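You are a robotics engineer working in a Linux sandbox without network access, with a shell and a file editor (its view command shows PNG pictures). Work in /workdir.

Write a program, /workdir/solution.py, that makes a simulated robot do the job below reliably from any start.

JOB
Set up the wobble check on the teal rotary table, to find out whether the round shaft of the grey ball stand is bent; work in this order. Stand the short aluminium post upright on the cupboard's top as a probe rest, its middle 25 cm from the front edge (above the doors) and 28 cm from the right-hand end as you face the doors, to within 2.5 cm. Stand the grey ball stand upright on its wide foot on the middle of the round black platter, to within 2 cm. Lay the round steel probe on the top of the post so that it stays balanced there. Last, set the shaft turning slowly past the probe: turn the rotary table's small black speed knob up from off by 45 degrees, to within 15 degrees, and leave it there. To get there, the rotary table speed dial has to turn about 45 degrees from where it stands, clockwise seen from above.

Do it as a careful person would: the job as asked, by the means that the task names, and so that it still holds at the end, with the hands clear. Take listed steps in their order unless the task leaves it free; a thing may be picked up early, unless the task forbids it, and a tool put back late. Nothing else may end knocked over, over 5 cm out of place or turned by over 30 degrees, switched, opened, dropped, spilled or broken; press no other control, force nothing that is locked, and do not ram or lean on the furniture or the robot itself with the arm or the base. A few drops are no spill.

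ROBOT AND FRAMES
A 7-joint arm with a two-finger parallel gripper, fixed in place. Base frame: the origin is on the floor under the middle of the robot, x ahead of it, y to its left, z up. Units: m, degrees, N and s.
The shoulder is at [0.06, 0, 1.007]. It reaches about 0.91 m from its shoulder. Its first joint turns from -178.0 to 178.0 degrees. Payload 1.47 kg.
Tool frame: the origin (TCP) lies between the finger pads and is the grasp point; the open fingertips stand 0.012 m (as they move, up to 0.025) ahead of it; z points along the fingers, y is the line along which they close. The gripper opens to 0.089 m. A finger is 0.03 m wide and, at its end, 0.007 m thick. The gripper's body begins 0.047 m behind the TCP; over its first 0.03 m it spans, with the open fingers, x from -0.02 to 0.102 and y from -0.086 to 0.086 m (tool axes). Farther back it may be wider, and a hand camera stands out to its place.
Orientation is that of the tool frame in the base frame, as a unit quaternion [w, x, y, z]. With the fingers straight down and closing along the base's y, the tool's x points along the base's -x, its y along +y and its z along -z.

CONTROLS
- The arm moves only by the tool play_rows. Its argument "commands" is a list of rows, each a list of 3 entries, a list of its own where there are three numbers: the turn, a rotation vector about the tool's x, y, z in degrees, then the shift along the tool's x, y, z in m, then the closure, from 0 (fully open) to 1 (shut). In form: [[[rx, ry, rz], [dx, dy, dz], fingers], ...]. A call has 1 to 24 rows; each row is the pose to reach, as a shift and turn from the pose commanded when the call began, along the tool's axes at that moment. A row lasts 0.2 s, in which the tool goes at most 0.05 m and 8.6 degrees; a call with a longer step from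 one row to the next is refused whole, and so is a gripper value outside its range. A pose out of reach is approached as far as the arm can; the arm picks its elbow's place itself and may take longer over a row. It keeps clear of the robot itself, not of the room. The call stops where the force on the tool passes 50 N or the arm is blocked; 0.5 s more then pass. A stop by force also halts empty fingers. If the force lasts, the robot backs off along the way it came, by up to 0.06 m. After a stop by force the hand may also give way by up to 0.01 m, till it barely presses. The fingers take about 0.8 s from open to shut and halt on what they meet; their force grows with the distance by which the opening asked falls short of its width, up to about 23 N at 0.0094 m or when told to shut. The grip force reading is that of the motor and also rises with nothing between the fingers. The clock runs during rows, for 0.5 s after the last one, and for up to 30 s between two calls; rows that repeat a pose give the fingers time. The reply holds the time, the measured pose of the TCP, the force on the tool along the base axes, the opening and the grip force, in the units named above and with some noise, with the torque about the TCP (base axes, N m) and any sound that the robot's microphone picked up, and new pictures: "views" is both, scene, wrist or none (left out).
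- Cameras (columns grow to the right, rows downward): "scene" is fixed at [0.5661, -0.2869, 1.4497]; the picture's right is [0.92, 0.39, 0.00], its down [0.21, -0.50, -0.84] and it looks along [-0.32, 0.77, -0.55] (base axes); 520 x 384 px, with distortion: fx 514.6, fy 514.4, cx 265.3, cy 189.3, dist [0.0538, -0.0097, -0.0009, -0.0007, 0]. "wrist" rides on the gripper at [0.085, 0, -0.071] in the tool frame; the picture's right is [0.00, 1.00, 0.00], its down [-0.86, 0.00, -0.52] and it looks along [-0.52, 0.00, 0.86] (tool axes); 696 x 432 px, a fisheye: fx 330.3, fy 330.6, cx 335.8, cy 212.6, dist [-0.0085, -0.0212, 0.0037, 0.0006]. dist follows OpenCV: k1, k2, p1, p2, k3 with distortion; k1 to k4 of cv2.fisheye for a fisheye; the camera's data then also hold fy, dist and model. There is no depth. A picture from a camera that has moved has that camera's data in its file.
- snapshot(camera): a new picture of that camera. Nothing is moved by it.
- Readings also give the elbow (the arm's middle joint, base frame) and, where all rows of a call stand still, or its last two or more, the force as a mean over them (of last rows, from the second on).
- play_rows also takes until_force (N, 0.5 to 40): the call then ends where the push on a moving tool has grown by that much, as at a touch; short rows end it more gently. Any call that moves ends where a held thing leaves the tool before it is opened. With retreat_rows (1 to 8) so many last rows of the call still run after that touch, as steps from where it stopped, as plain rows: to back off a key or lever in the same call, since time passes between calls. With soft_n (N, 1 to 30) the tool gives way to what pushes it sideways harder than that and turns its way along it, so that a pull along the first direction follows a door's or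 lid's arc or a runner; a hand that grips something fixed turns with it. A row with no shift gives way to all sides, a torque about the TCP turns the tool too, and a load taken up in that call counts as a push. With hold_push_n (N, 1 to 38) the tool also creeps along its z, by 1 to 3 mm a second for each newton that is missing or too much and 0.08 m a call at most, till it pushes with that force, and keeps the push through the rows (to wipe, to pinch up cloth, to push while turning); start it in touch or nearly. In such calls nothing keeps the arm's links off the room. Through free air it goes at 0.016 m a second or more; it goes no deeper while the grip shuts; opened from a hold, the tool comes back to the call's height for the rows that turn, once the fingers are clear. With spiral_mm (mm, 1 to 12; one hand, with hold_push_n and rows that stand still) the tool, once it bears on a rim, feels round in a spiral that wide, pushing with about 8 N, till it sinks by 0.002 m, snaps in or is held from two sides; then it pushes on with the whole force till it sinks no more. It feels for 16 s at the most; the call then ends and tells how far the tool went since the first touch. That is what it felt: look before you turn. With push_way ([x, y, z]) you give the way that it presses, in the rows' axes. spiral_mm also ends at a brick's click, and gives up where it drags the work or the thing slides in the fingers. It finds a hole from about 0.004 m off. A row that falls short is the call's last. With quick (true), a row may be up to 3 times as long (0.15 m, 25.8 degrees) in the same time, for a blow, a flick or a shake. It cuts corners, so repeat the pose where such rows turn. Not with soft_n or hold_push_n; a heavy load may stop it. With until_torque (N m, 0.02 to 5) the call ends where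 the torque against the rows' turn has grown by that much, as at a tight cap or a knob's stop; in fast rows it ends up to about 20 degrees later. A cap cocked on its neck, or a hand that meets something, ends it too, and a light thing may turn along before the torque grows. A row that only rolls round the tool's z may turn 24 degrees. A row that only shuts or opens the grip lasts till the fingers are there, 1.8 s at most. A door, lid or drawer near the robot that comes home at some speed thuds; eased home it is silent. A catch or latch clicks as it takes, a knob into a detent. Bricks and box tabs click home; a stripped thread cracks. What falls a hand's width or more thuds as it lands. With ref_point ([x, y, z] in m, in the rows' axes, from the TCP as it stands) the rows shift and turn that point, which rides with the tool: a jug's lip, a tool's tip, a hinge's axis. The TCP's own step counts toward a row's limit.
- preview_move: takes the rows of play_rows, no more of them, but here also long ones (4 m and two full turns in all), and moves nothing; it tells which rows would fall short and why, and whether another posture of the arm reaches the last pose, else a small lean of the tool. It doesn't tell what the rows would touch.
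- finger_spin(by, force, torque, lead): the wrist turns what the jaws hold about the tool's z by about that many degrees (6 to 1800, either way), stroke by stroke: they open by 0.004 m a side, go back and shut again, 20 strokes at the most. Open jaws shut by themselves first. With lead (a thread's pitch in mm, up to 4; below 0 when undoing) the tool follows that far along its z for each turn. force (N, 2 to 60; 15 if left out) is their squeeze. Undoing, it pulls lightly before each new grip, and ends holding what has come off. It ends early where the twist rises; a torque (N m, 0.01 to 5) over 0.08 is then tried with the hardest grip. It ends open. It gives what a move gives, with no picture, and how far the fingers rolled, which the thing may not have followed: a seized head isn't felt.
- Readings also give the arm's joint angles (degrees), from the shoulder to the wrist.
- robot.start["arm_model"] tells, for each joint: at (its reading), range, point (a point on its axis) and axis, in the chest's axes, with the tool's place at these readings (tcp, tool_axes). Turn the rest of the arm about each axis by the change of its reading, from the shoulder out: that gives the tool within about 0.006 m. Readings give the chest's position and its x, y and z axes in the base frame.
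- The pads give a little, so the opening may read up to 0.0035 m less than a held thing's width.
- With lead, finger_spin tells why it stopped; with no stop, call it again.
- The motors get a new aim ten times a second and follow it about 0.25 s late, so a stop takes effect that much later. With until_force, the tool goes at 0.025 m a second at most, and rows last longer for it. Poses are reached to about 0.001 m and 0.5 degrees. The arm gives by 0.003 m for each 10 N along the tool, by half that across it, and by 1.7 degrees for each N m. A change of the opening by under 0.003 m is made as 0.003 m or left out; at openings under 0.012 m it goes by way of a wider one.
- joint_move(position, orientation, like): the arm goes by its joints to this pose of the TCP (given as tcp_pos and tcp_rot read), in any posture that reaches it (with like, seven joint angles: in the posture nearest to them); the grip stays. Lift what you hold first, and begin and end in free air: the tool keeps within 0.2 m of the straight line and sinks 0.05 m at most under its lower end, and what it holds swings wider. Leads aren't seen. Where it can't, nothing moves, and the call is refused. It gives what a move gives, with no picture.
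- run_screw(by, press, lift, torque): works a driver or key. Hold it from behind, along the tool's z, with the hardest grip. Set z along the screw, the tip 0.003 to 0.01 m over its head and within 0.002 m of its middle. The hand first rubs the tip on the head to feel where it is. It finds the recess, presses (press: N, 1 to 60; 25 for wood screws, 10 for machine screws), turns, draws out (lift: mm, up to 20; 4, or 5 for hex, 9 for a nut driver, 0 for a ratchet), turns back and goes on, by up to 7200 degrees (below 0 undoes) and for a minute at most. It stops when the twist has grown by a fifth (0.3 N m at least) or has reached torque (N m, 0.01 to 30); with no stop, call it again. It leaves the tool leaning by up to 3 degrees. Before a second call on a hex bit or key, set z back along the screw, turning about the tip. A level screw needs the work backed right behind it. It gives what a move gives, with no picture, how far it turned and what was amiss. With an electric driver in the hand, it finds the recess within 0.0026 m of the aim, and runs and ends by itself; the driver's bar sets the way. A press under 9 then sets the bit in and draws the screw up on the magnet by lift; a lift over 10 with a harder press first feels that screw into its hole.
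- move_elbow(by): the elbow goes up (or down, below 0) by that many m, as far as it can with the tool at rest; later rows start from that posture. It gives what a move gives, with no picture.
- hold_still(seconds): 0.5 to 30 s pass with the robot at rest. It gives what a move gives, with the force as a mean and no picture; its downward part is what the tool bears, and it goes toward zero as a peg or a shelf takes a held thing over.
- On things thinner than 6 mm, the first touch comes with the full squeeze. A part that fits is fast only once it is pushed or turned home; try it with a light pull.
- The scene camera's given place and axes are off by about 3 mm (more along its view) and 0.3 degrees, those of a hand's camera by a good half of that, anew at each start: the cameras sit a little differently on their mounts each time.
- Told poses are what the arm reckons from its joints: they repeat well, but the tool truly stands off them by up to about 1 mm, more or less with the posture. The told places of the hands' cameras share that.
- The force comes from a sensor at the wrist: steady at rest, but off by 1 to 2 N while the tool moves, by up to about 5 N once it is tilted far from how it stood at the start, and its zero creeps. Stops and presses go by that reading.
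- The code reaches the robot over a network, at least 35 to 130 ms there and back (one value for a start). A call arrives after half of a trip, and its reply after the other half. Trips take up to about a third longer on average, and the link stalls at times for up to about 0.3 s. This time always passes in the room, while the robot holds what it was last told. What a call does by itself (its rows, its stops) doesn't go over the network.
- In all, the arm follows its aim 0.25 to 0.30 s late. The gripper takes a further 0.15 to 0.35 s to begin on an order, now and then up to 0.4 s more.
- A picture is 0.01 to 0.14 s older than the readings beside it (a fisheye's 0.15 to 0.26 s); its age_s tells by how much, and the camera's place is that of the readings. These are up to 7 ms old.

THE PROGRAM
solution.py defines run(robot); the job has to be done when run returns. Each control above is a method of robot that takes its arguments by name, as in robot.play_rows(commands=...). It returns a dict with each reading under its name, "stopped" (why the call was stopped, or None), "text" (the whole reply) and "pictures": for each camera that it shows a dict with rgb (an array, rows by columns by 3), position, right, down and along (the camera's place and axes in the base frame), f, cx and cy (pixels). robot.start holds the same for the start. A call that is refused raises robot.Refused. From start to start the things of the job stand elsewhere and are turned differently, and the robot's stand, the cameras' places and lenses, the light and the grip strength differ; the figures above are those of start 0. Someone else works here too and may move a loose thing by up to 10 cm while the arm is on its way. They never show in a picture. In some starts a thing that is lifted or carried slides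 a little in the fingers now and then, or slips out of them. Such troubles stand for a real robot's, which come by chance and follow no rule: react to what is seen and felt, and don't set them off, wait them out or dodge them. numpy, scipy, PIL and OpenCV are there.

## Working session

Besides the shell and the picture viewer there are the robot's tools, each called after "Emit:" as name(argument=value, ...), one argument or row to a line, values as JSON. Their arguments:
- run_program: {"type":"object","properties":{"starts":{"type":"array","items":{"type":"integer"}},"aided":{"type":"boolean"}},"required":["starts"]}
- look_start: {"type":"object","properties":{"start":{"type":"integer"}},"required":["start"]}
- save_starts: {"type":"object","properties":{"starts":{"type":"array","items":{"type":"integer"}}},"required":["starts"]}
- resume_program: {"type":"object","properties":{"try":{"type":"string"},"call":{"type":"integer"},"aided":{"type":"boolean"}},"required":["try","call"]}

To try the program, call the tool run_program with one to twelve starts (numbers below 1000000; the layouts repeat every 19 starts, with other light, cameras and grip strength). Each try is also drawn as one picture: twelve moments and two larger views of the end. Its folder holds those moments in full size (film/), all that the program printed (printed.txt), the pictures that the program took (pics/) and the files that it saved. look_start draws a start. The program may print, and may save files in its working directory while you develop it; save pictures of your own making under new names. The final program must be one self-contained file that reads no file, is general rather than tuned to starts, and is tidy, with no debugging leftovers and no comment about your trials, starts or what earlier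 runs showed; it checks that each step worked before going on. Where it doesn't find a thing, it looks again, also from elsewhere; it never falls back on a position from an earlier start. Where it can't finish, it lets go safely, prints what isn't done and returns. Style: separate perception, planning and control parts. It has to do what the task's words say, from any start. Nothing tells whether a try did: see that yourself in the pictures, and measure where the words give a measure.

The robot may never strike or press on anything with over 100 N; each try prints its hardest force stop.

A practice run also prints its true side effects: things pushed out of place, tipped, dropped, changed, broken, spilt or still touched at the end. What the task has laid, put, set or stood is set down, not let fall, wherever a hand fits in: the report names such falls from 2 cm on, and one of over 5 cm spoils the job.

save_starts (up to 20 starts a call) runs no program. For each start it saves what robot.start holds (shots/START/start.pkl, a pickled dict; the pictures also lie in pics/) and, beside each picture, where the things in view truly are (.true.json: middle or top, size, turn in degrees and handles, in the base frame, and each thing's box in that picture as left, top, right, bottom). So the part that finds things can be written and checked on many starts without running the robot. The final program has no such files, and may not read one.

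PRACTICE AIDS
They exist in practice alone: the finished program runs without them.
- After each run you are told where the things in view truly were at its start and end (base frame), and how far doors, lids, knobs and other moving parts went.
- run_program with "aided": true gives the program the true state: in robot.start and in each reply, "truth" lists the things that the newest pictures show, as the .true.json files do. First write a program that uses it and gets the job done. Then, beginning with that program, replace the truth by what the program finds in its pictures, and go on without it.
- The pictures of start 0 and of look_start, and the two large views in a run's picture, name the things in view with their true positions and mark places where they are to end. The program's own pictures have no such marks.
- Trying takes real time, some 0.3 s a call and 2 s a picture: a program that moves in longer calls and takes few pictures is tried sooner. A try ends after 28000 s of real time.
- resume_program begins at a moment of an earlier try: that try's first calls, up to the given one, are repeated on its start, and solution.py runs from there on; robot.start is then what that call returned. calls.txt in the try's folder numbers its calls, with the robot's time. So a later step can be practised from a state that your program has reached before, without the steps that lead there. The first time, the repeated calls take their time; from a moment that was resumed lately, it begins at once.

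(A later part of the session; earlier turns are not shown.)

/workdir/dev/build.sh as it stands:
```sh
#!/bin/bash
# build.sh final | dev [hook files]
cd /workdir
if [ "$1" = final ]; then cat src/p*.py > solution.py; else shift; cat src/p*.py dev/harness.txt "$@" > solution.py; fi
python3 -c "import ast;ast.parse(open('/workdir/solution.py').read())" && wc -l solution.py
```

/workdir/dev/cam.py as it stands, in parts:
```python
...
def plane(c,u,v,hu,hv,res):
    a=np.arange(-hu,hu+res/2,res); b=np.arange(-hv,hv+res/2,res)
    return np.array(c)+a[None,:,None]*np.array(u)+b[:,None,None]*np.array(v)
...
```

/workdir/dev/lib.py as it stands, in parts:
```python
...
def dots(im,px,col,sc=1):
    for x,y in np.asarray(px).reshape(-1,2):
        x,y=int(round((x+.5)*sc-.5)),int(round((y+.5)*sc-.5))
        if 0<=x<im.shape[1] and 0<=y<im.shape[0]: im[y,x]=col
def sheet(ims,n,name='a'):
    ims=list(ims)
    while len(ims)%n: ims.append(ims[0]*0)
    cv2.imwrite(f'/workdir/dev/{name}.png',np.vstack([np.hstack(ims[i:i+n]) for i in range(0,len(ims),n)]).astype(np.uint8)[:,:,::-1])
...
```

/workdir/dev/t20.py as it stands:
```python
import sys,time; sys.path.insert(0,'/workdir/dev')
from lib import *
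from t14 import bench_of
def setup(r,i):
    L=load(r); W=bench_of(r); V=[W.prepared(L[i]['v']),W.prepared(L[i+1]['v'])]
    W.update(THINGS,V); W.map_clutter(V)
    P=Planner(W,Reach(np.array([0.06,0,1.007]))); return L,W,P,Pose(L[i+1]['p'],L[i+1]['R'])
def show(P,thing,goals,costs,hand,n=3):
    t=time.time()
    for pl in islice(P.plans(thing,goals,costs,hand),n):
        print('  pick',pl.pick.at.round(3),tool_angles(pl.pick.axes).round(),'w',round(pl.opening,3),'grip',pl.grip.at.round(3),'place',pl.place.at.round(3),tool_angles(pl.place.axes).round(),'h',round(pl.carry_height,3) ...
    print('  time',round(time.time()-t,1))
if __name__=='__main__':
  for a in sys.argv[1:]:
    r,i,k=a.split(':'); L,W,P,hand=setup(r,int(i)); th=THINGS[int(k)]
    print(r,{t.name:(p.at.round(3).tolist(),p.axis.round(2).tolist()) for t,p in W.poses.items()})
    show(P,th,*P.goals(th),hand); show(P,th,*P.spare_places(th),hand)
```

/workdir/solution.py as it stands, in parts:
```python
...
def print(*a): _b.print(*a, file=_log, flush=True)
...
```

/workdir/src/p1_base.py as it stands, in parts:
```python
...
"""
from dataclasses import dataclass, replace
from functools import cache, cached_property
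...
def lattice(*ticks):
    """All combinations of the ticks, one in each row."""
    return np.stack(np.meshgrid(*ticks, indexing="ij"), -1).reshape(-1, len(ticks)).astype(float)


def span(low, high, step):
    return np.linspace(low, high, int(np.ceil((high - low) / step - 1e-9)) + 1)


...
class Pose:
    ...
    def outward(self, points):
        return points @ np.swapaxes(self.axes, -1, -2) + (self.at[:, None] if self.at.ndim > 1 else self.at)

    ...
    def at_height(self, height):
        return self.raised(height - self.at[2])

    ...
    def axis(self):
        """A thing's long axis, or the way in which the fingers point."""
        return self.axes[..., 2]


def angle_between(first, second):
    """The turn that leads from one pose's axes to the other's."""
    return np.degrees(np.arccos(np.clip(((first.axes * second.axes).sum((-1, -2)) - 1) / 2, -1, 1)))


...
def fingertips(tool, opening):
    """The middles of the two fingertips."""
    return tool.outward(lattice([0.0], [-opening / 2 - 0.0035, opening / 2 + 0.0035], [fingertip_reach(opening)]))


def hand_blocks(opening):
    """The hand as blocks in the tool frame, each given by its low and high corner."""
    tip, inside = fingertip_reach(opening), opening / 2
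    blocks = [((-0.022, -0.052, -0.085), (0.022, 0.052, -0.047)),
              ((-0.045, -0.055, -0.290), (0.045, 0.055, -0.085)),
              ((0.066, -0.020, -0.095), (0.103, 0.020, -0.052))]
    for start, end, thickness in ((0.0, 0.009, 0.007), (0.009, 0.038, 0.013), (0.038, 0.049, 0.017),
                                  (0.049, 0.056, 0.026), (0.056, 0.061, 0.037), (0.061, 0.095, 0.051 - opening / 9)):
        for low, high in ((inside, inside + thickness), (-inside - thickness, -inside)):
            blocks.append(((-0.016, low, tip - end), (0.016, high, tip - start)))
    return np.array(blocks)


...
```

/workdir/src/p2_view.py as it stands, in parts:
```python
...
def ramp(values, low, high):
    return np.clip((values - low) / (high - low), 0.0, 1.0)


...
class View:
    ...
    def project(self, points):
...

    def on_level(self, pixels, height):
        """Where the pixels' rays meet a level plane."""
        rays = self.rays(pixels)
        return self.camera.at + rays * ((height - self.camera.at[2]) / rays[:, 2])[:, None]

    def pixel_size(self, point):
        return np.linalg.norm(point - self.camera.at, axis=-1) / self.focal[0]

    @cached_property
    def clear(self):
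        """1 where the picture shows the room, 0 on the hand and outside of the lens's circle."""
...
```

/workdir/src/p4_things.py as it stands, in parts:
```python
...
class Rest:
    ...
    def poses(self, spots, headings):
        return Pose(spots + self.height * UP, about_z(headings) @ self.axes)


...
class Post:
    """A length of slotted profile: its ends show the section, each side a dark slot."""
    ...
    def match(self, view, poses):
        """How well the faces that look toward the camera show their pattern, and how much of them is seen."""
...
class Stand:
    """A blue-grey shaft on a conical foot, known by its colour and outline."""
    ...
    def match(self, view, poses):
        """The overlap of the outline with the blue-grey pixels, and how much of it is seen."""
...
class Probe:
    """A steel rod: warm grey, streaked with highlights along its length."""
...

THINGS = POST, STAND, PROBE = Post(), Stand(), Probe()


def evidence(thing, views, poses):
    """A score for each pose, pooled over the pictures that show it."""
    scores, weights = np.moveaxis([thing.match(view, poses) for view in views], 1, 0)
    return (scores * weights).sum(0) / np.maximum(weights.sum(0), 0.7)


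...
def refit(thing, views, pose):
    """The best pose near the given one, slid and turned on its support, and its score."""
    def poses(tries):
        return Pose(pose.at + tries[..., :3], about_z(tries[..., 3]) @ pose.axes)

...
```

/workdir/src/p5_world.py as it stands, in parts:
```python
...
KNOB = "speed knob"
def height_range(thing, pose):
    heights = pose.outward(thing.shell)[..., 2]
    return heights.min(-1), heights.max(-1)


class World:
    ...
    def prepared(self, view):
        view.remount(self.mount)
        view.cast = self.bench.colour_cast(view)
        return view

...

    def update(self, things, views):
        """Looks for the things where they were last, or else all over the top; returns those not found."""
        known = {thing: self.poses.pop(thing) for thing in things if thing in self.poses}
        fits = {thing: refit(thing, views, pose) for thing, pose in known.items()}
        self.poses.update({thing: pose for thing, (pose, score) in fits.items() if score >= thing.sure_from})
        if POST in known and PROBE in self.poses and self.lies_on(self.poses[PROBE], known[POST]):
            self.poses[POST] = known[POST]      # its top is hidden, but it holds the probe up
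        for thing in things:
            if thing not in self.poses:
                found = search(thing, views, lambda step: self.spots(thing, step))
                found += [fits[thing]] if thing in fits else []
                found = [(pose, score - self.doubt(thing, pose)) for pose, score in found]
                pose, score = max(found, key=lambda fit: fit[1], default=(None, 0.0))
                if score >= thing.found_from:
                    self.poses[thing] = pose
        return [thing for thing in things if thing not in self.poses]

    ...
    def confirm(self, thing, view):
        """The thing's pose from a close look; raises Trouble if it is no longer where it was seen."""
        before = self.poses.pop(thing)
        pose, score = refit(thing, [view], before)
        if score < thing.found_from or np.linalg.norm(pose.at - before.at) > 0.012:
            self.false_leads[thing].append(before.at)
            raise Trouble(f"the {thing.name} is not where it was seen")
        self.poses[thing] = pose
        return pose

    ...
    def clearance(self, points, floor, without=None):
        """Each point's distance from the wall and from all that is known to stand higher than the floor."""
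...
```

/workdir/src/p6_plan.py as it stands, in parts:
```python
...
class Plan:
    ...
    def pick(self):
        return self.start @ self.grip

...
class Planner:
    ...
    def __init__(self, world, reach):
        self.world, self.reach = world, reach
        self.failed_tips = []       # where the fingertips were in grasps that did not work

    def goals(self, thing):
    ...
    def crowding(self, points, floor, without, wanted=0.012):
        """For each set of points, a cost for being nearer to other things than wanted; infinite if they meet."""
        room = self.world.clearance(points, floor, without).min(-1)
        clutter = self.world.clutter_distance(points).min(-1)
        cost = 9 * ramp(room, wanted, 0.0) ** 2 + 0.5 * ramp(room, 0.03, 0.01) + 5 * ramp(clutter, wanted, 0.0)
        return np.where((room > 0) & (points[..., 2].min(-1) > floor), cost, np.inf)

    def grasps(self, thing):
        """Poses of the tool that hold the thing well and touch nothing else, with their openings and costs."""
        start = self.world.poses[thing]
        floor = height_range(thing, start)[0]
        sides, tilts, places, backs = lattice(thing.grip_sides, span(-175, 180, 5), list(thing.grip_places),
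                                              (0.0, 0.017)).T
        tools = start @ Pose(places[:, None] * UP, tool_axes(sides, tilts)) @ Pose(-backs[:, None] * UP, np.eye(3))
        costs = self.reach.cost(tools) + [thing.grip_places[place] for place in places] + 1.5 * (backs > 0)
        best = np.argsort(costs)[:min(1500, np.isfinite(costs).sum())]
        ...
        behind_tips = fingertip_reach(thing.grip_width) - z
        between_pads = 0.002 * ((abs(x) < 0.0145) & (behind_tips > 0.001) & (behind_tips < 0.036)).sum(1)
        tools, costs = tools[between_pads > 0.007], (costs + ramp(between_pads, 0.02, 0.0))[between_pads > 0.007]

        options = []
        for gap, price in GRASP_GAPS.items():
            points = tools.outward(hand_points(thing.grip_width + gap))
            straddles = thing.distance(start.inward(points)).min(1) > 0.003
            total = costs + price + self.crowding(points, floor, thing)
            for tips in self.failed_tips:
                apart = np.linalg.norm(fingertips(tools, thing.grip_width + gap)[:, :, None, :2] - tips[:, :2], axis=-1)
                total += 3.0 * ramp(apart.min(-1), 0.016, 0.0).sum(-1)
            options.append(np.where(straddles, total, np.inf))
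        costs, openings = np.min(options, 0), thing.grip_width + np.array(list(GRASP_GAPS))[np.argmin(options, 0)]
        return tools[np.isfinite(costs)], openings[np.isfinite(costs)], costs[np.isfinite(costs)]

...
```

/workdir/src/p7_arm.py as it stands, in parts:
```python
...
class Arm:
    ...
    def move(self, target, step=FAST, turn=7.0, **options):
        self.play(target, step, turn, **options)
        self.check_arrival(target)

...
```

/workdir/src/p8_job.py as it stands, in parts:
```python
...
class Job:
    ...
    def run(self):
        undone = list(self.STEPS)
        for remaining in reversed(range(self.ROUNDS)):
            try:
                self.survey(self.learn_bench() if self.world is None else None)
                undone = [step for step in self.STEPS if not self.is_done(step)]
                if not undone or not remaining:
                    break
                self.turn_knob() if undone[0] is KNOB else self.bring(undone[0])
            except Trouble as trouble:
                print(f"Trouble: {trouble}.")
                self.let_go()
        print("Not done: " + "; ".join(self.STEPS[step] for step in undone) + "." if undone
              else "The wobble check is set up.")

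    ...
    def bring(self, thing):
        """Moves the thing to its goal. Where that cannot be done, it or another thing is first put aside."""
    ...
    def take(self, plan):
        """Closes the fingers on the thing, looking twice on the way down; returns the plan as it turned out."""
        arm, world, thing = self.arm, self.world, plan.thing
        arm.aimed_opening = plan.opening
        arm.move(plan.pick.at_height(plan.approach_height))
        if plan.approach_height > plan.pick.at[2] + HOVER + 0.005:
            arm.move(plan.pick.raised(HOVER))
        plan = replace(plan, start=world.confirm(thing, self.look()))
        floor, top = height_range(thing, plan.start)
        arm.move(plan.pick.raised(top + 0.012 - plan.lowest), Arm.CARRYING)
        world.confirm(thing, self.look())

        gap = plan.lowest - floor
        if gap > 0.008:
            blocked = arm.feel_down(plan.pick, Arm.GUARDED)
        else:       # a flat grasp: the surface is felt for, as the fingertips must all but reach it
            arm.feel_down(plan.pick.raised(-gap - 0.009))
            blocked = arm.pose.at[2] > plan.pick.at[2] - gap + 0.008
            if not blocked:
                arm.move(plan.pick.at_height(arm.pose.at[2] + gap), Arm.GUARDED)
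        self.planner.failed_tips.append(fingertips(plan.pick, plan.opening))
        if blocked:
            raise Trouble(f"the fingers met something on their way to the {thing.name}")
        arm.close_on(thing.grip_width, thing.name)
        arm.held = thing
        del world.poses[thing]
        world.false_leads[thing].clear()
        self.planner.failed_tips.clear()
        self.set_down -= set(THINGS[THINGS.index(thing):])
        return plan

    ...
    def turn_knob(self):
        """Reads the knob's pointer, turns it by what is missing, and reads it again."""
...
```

```bash
cd /workdir; cp -r src /tmp/src_backup_0050; python3 - <<'EOF'
import re
def sub(f,a,b,n=1):
    s=open(f).read(); assert s.count(a)>=1,(f,a); open(f,'w').write(s.replace(a,b,n))
sub('src/p1_base.py','''              ((0.066, -0.020, -0.095), (0.103, 0.020, -0.052))]''','''              ((-0.058, -0.022, -0.140), (-0.022, 0.022, -0.080)),
              ((0.066, -0.020, -0.095), (0.103, 0.020, -0.052))]''')
sub('src/p1_base.py','from dataclasses import','from copy import copy\nfrom dataclasses import')
sub('src/p2_view.py','''    def on_level(self, pixels, height):
        """Where the pixels' rays meet a level plane."""
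        rays = self.rays(pixels)
        return self.camera.at + rays * ((height - self.camera.at[2]) / rays[:, 2])[:, None]

    def pixel_size(self, point):
        return np.linalg.norm(point - self.camera.at, axis=-1) / self.focal[0]

''','''    def masked(self, mask):
        """The same view, of which only the pixels in the mask count."""
        view = copy(self)
        view.clear = self.clear * mask
        return view

''')
sub('src/p5_world.py','''    def update(self, things, views):
        """Looks for the things where they were last, or else all over the top; returns those not found."""
        known = {thing: self.poses.pop(thing) for thing in things if thing in self.poses}
        fits = {thing: refit(thing, views, pose) for thing, pose in known.items()}
''','''    def sight_of(self, thing, view):
        """The view without the pixels at which something else stands in front of the thing."""
        pose, (rows, columns) = self.poses[thing], view.clear.shape
        rays = view.rays(lattice(np.arange(2, rows, 5), np.arange(2, columns, 5))[:, ::-1])
        distance = np.linalg.norm(pose.at - view.camera.at)
        near = np.linalg.norm(view.camera.at + distance * rays - pose.at, axis=1) < 0.08
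        points = view.camera.at + rays[near, None] * (distance - span(0.012, 0.14, 0.005))[:, None]
        free = np.ones(len(rays), np.float32)
        free[near] = self.clearance(points, height_range(thing, pose)[0], thing).min(1, initial=1.0) > 0.001
        return view.masked(cv2.resize(free.reshape(len(range(2, rows, 5)), -1), (columns, rows)))

    def update(self, things, views):
        """Looks for the things where they were last, or else all over the top; returns those not found."""
        fits = {thing: refit(thing, [self.sight_of(thing, view) for view in views], self.poses[thing])
                for thing in things if thing in self.poses}
        known = {thing: self.poses.pop(thing) for thing in fits}
''')
sub('src/p5_world.py','''        before = self.poses.pop(thing)
        pose, score = refit(thing, [view], before)
''','''        view, before = self.sight_of(thing, view), self.poses[thing]
        if thing.match(view, before[None])[1][0] < ENOUGH_SEEN:
            return before
        del self.poses[thing]
        pose, score = refit(thing, [view], before)
''')
sub('src/p4_things.py','''THINGS = POST, STAND, PROBE = Post(), Stand(), Probe()
''','''THINGS = POST, STAND, PROBE = Post(), Stand(), Probe()
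ENOUGH_SEEN = 0.7
''')
sub('src/p4_things.py','np.maximum(weights.sum(0), 0.7)','np.maximum(weights.sum(0), ENOUGH_SEEN)')
sub('src/p6_plan.py','''        self.failed_tips = []       # where the fingertips were in grasps that did not work
''','''        self.failures = []      # the plans whose grasps did not work
''')
sub('src/p6_plan.py','''            total = costs + price + self.crowding(points, floor, thing)
            for tips in self.failed_tips:
                apart = np.linalg.norm(fingertips(tools, thing.grip_width + gap)[:, :, None, :2] - tips[:, :2], axis=-1)
                total += 3.0 * ramp(apart.min(-1), 0.016, 0.0).sum(-1)
''','''            total = costs + price + self.crowding(points, floor, thing) + self.repeats(tools, thing.grip_width + gap)
''')
sub('src/p6_plan.py','''    def grasps(self, thing):''','''    def repeats(self, tools, opening):
        """For each pose, a cost for putting the fingertips or the hand where they were in grasps that failed."""
        tips, costs = fingertips(tools, opening)[:, :, None, :2], 0.0
        for failed in self.failures:
            apart = np.linalg.norm(tips - fingertips(failed.pick, failed.opening)[:, :2], axis=-1).min(-1)
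            alike = ramp(angle_between(tools, failed.pick), 25, 5) * ramp(apart.max(-1), 0.04, 0.02)
            costs = costs + 2.0 * ramp(apart, 0.016, 0.0).sum(-1) + 4.0 * alike
        return costs

    def grasps(self, thing):''')
sub('src/p8_job.py','''        arm.aimed_opening = plan.opening
        arm.move(plan.pick.at_height(plan.approach_height))''','''        self.planner.failures.append(plan)      # until the thing is in the hand
        arm.aimed_opening = plan.opening
        arm.move(plan.pick.at_height(plan.approach_height))''')
sub('src/p8_job.py','''        self.planner.failed_tips.append(fingertips(plan.pick, plan.opening))
''','')
sub('src/p8_job.py','self.planner.failed_tips.clear()','self.planner.failures.clear()')
sub('src/p8_job.py','''                self.turn_knob() if undone[0] is KNOB else self.bring(undone[0])
''','''                if undone[0] is KNOB:
                    self.turn_knob()
                else:
                    self.bring(undone[0])
''')
EOF
grep -n "on_level\|pixel_size" src/* | head
cat > dev/t21.py <<'EOF'
import sys,time; sys.path.insert(0,'/workdir/dev')
from t20 import *
# run:surveySnap:closeSnap:thing
ims=[]
for a in sys.argv[1:]:
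    r,i,j,k=a.split(':'); L,W,P,hand=setup(r,int(i)); th=THINGS[int(k)]
    v=W.prepared(L[int(j)]['v']); t=time.time(); m=W.sight_of(th,v); dt=time.time()-t
    p=W.poses[th]
    print(r,th.name,p.at.round(3),p.axis.round(2),'plain',th.match(v,p[None])[1].round(2),round(refit(th,[v],p)[1],2),'masked',th.match(m,p[None])[1].round(2),round(refit(th,[m],p)[1],2),round(dt,2))
    im=np.clip(v.rgb*1.2,0,255)*(0.5+0.5*m.clear[...,None]); dots(im,v.project(p.outward(th.shell)),(255,0,0)); ims.append(im)
sheet(ims,2)
EOF
grep -n "SNAP\|Trouble" runs/012_start23/log.txt | cut -c1-120 | sed -n 12,24p; grep -n "SNAP\|Trouble" runs/012_start35/log.txt | cut -c1-120 | sed -n 12,24p
```

```text
59:45 SNAP 10 view<views_from<survey  P[0.527,0.349,0.86]/-90/0 S[0.44,0.431,0.851]/-105/0 R[0.358,0.389,0.828]/44/0
61:47 SNAP 11 view<views_from<survey  P[0.527,0.349,0.86]/-90/0 S[0.44,0.431,0.851]/-105/0 R[0.358,0.389,0.828]/44/0
68:50 SNAP 12 view<look<take<bring  P[0.527,0.349,0.86]/-90/0 S[0.44,0.431,0.851]/-105/0 R[0.358,0.389,0.828]/44/0
71:52 SNAP 13 view<look<take<bring  P[0.527,0.349,0.86]/-90/0 S[0.44,0.431,0.851]/-105/0 R[0.358,0.389,0.828]/44/0
78:Trouble: the ball stand slipped out of the fingers.
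84:62 SNAP 14 view<views_from<survey  P[0.528,0.349,0.86]/-90/0 S[0.481,0.359,0.851]/-126/0 R[0.358,0.389,0.828]/44/0
86:64 SNAP 15 view<views_from<survey  P[0.528,0.349,0.86]/-90/0 S[0.481,0.359,0.851]/-126/0 R[0.358,0.389,0.828]/44/0
92:67 SNAP 16 view<look<take<bring  P[0.528,0.349,0.86]/-90/0 S[0.481,0.359,0.851]/-126/0 R[0.358,0.389,0.828]/44/0
94:Trouble: the ball stand is not where it was seen.
98:71 SNAP 17 view<views_from<survey  P[0.528,0.349,0.86]/-90/0 S[0.481,0.359,0.851]/-126/0 R[0.358,0.389,0.828]/44/0
100:73 SNAP 18 view<views_from<survey  P[0.528,0.349,0.86]/-90/0 S[0.481,0.359,0.851]/-126/0 R[0.358,0.389,0.828]/44/0
106:76 SNAP 19 view<look<take<bring  P[0.528,0.349,0.86]/-90/0 S[0.481,0.359,0.851]/-126/0 R[0.358,0.389,0.828]/44/0
108:Trouble: the ball stand is not where it was seen.
59:45 SNAP 10 view<views_from<survey  P[0.477,0.337,0.86]/45/0 S[0.396,0.365,0.851]/121/0 R[0.344,0.271,0.828]/-131/0
61:47 SNAP 11 view<views_from<survey  P[0.477,0.337,0.86]/45/0 S[0.396,0.365,0.851]/121/0 R[0.344,0.271,0.828]/-131/0
67:50 SNAP 12 view<look<take<bring  P[0.477,0.337,0.86]/45/0 S[0.396,0.365,0.851]/121/0 R[0.344,0.271,0.828]/-131/0
70:52 SNAP 13 view<look<take<bring  P[0.477,0.337,0.86]/45/0 S[0.396,0.365,0.851]/121/0 R[0.344,0.271,0.828]/-131/0
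77:Trouble: the ball stand slipped out of the fingers.
83:62 SNAP 14 view<views_from<survey  P[0.477,0.338,0.86]/46/0 S[0.429,0.283,0.839]/141/103 R[0.344,0.271,0.828]/-131/0
85:64 SNAP 15 view<views_from<survey  P[0.477,0.338,0.86]/46/0 S[0.429,0.283,0.839]/141/103 R[0.344,0.271,0.828]/-131/0
93:69 SNAP 16 view<look<take<bring  P[0.477,0.338,0.86]/46/0 S[0.429,0.283,0.839]/141/103 R[0.344,0.271,0.828]/-131/0
95:Trouble: the ball stand is not where it was seen.
99:73 SNAP 17 view<views_from<survey  P[0.477,0.338,0.86]/46/0 S[0.429,0.283,0.839]/141/103 R[0.344,0.271,0.828]/-131/0
101:75 SNAP 18 view<views_from<survey  P[0.477,0.338,0.86]/46/0 S[0.429,0.283,0.839]/141/103 R[0.344,0.271,0.828]/-131/0
109:80 SNAP 19 view<look<take<bring  P[0.477,0.338,0.86]/46/0 S[0.429,0.283,0.839]/141/103 R[0.344,0.271,0.828]/-131/0
111:Trouble: the ball stand is not where it was seen.
```

```bash
cd /workdir; python3 dev/t21.py 012_start23:14:16:1 012_start35:14:16:1 012_start23:10:13:1 012_start35:10:13:1
```

```text
012_start23 ball stand [0.482 0.36  0.851] [0. 0. 1.] plain [1.] 0.45 masked [0.45] 0.6 0.02
012_start35 ball stand [0.429 0.283 0.838] [-0.66 -0.71 -0.23] plain [0.22] 0.48 masked [0.22] 0.48 0.02
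012_start23 ball stand [0.442 0.431 0.851] [0. 0. 1.] plain [1.] 0.92 masked [1.] 0.92 0.04
012_start35 ball stand [0.396 0.364 0.85 ] [0. 0. 1.] plain [1.] 0.88 masked [1.] 0.88 0.04
```

View /workdir/dev/a.png

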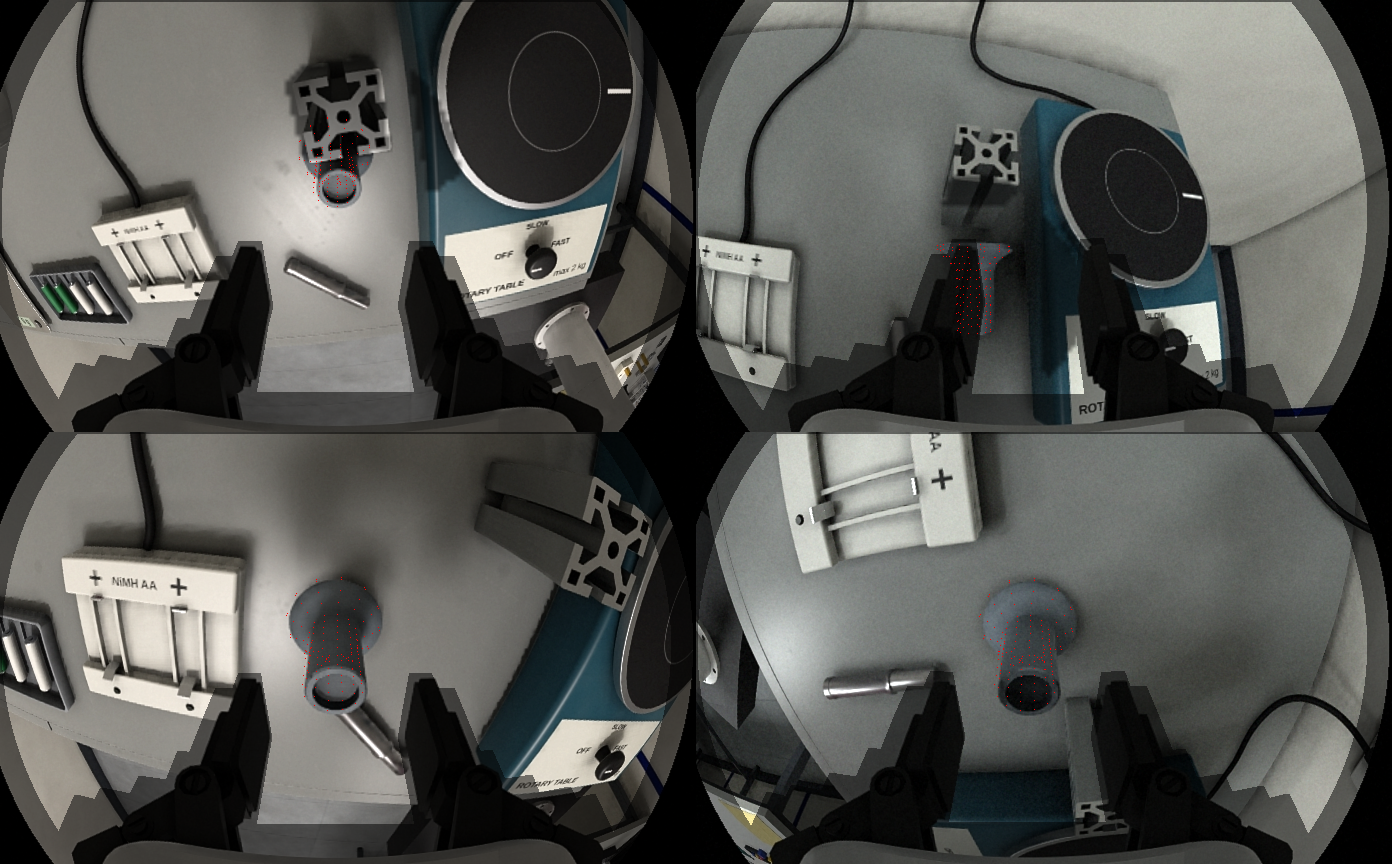

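```bash
cd /workdir; dev/build.sh dev
```

```text
1576 solution.py
```

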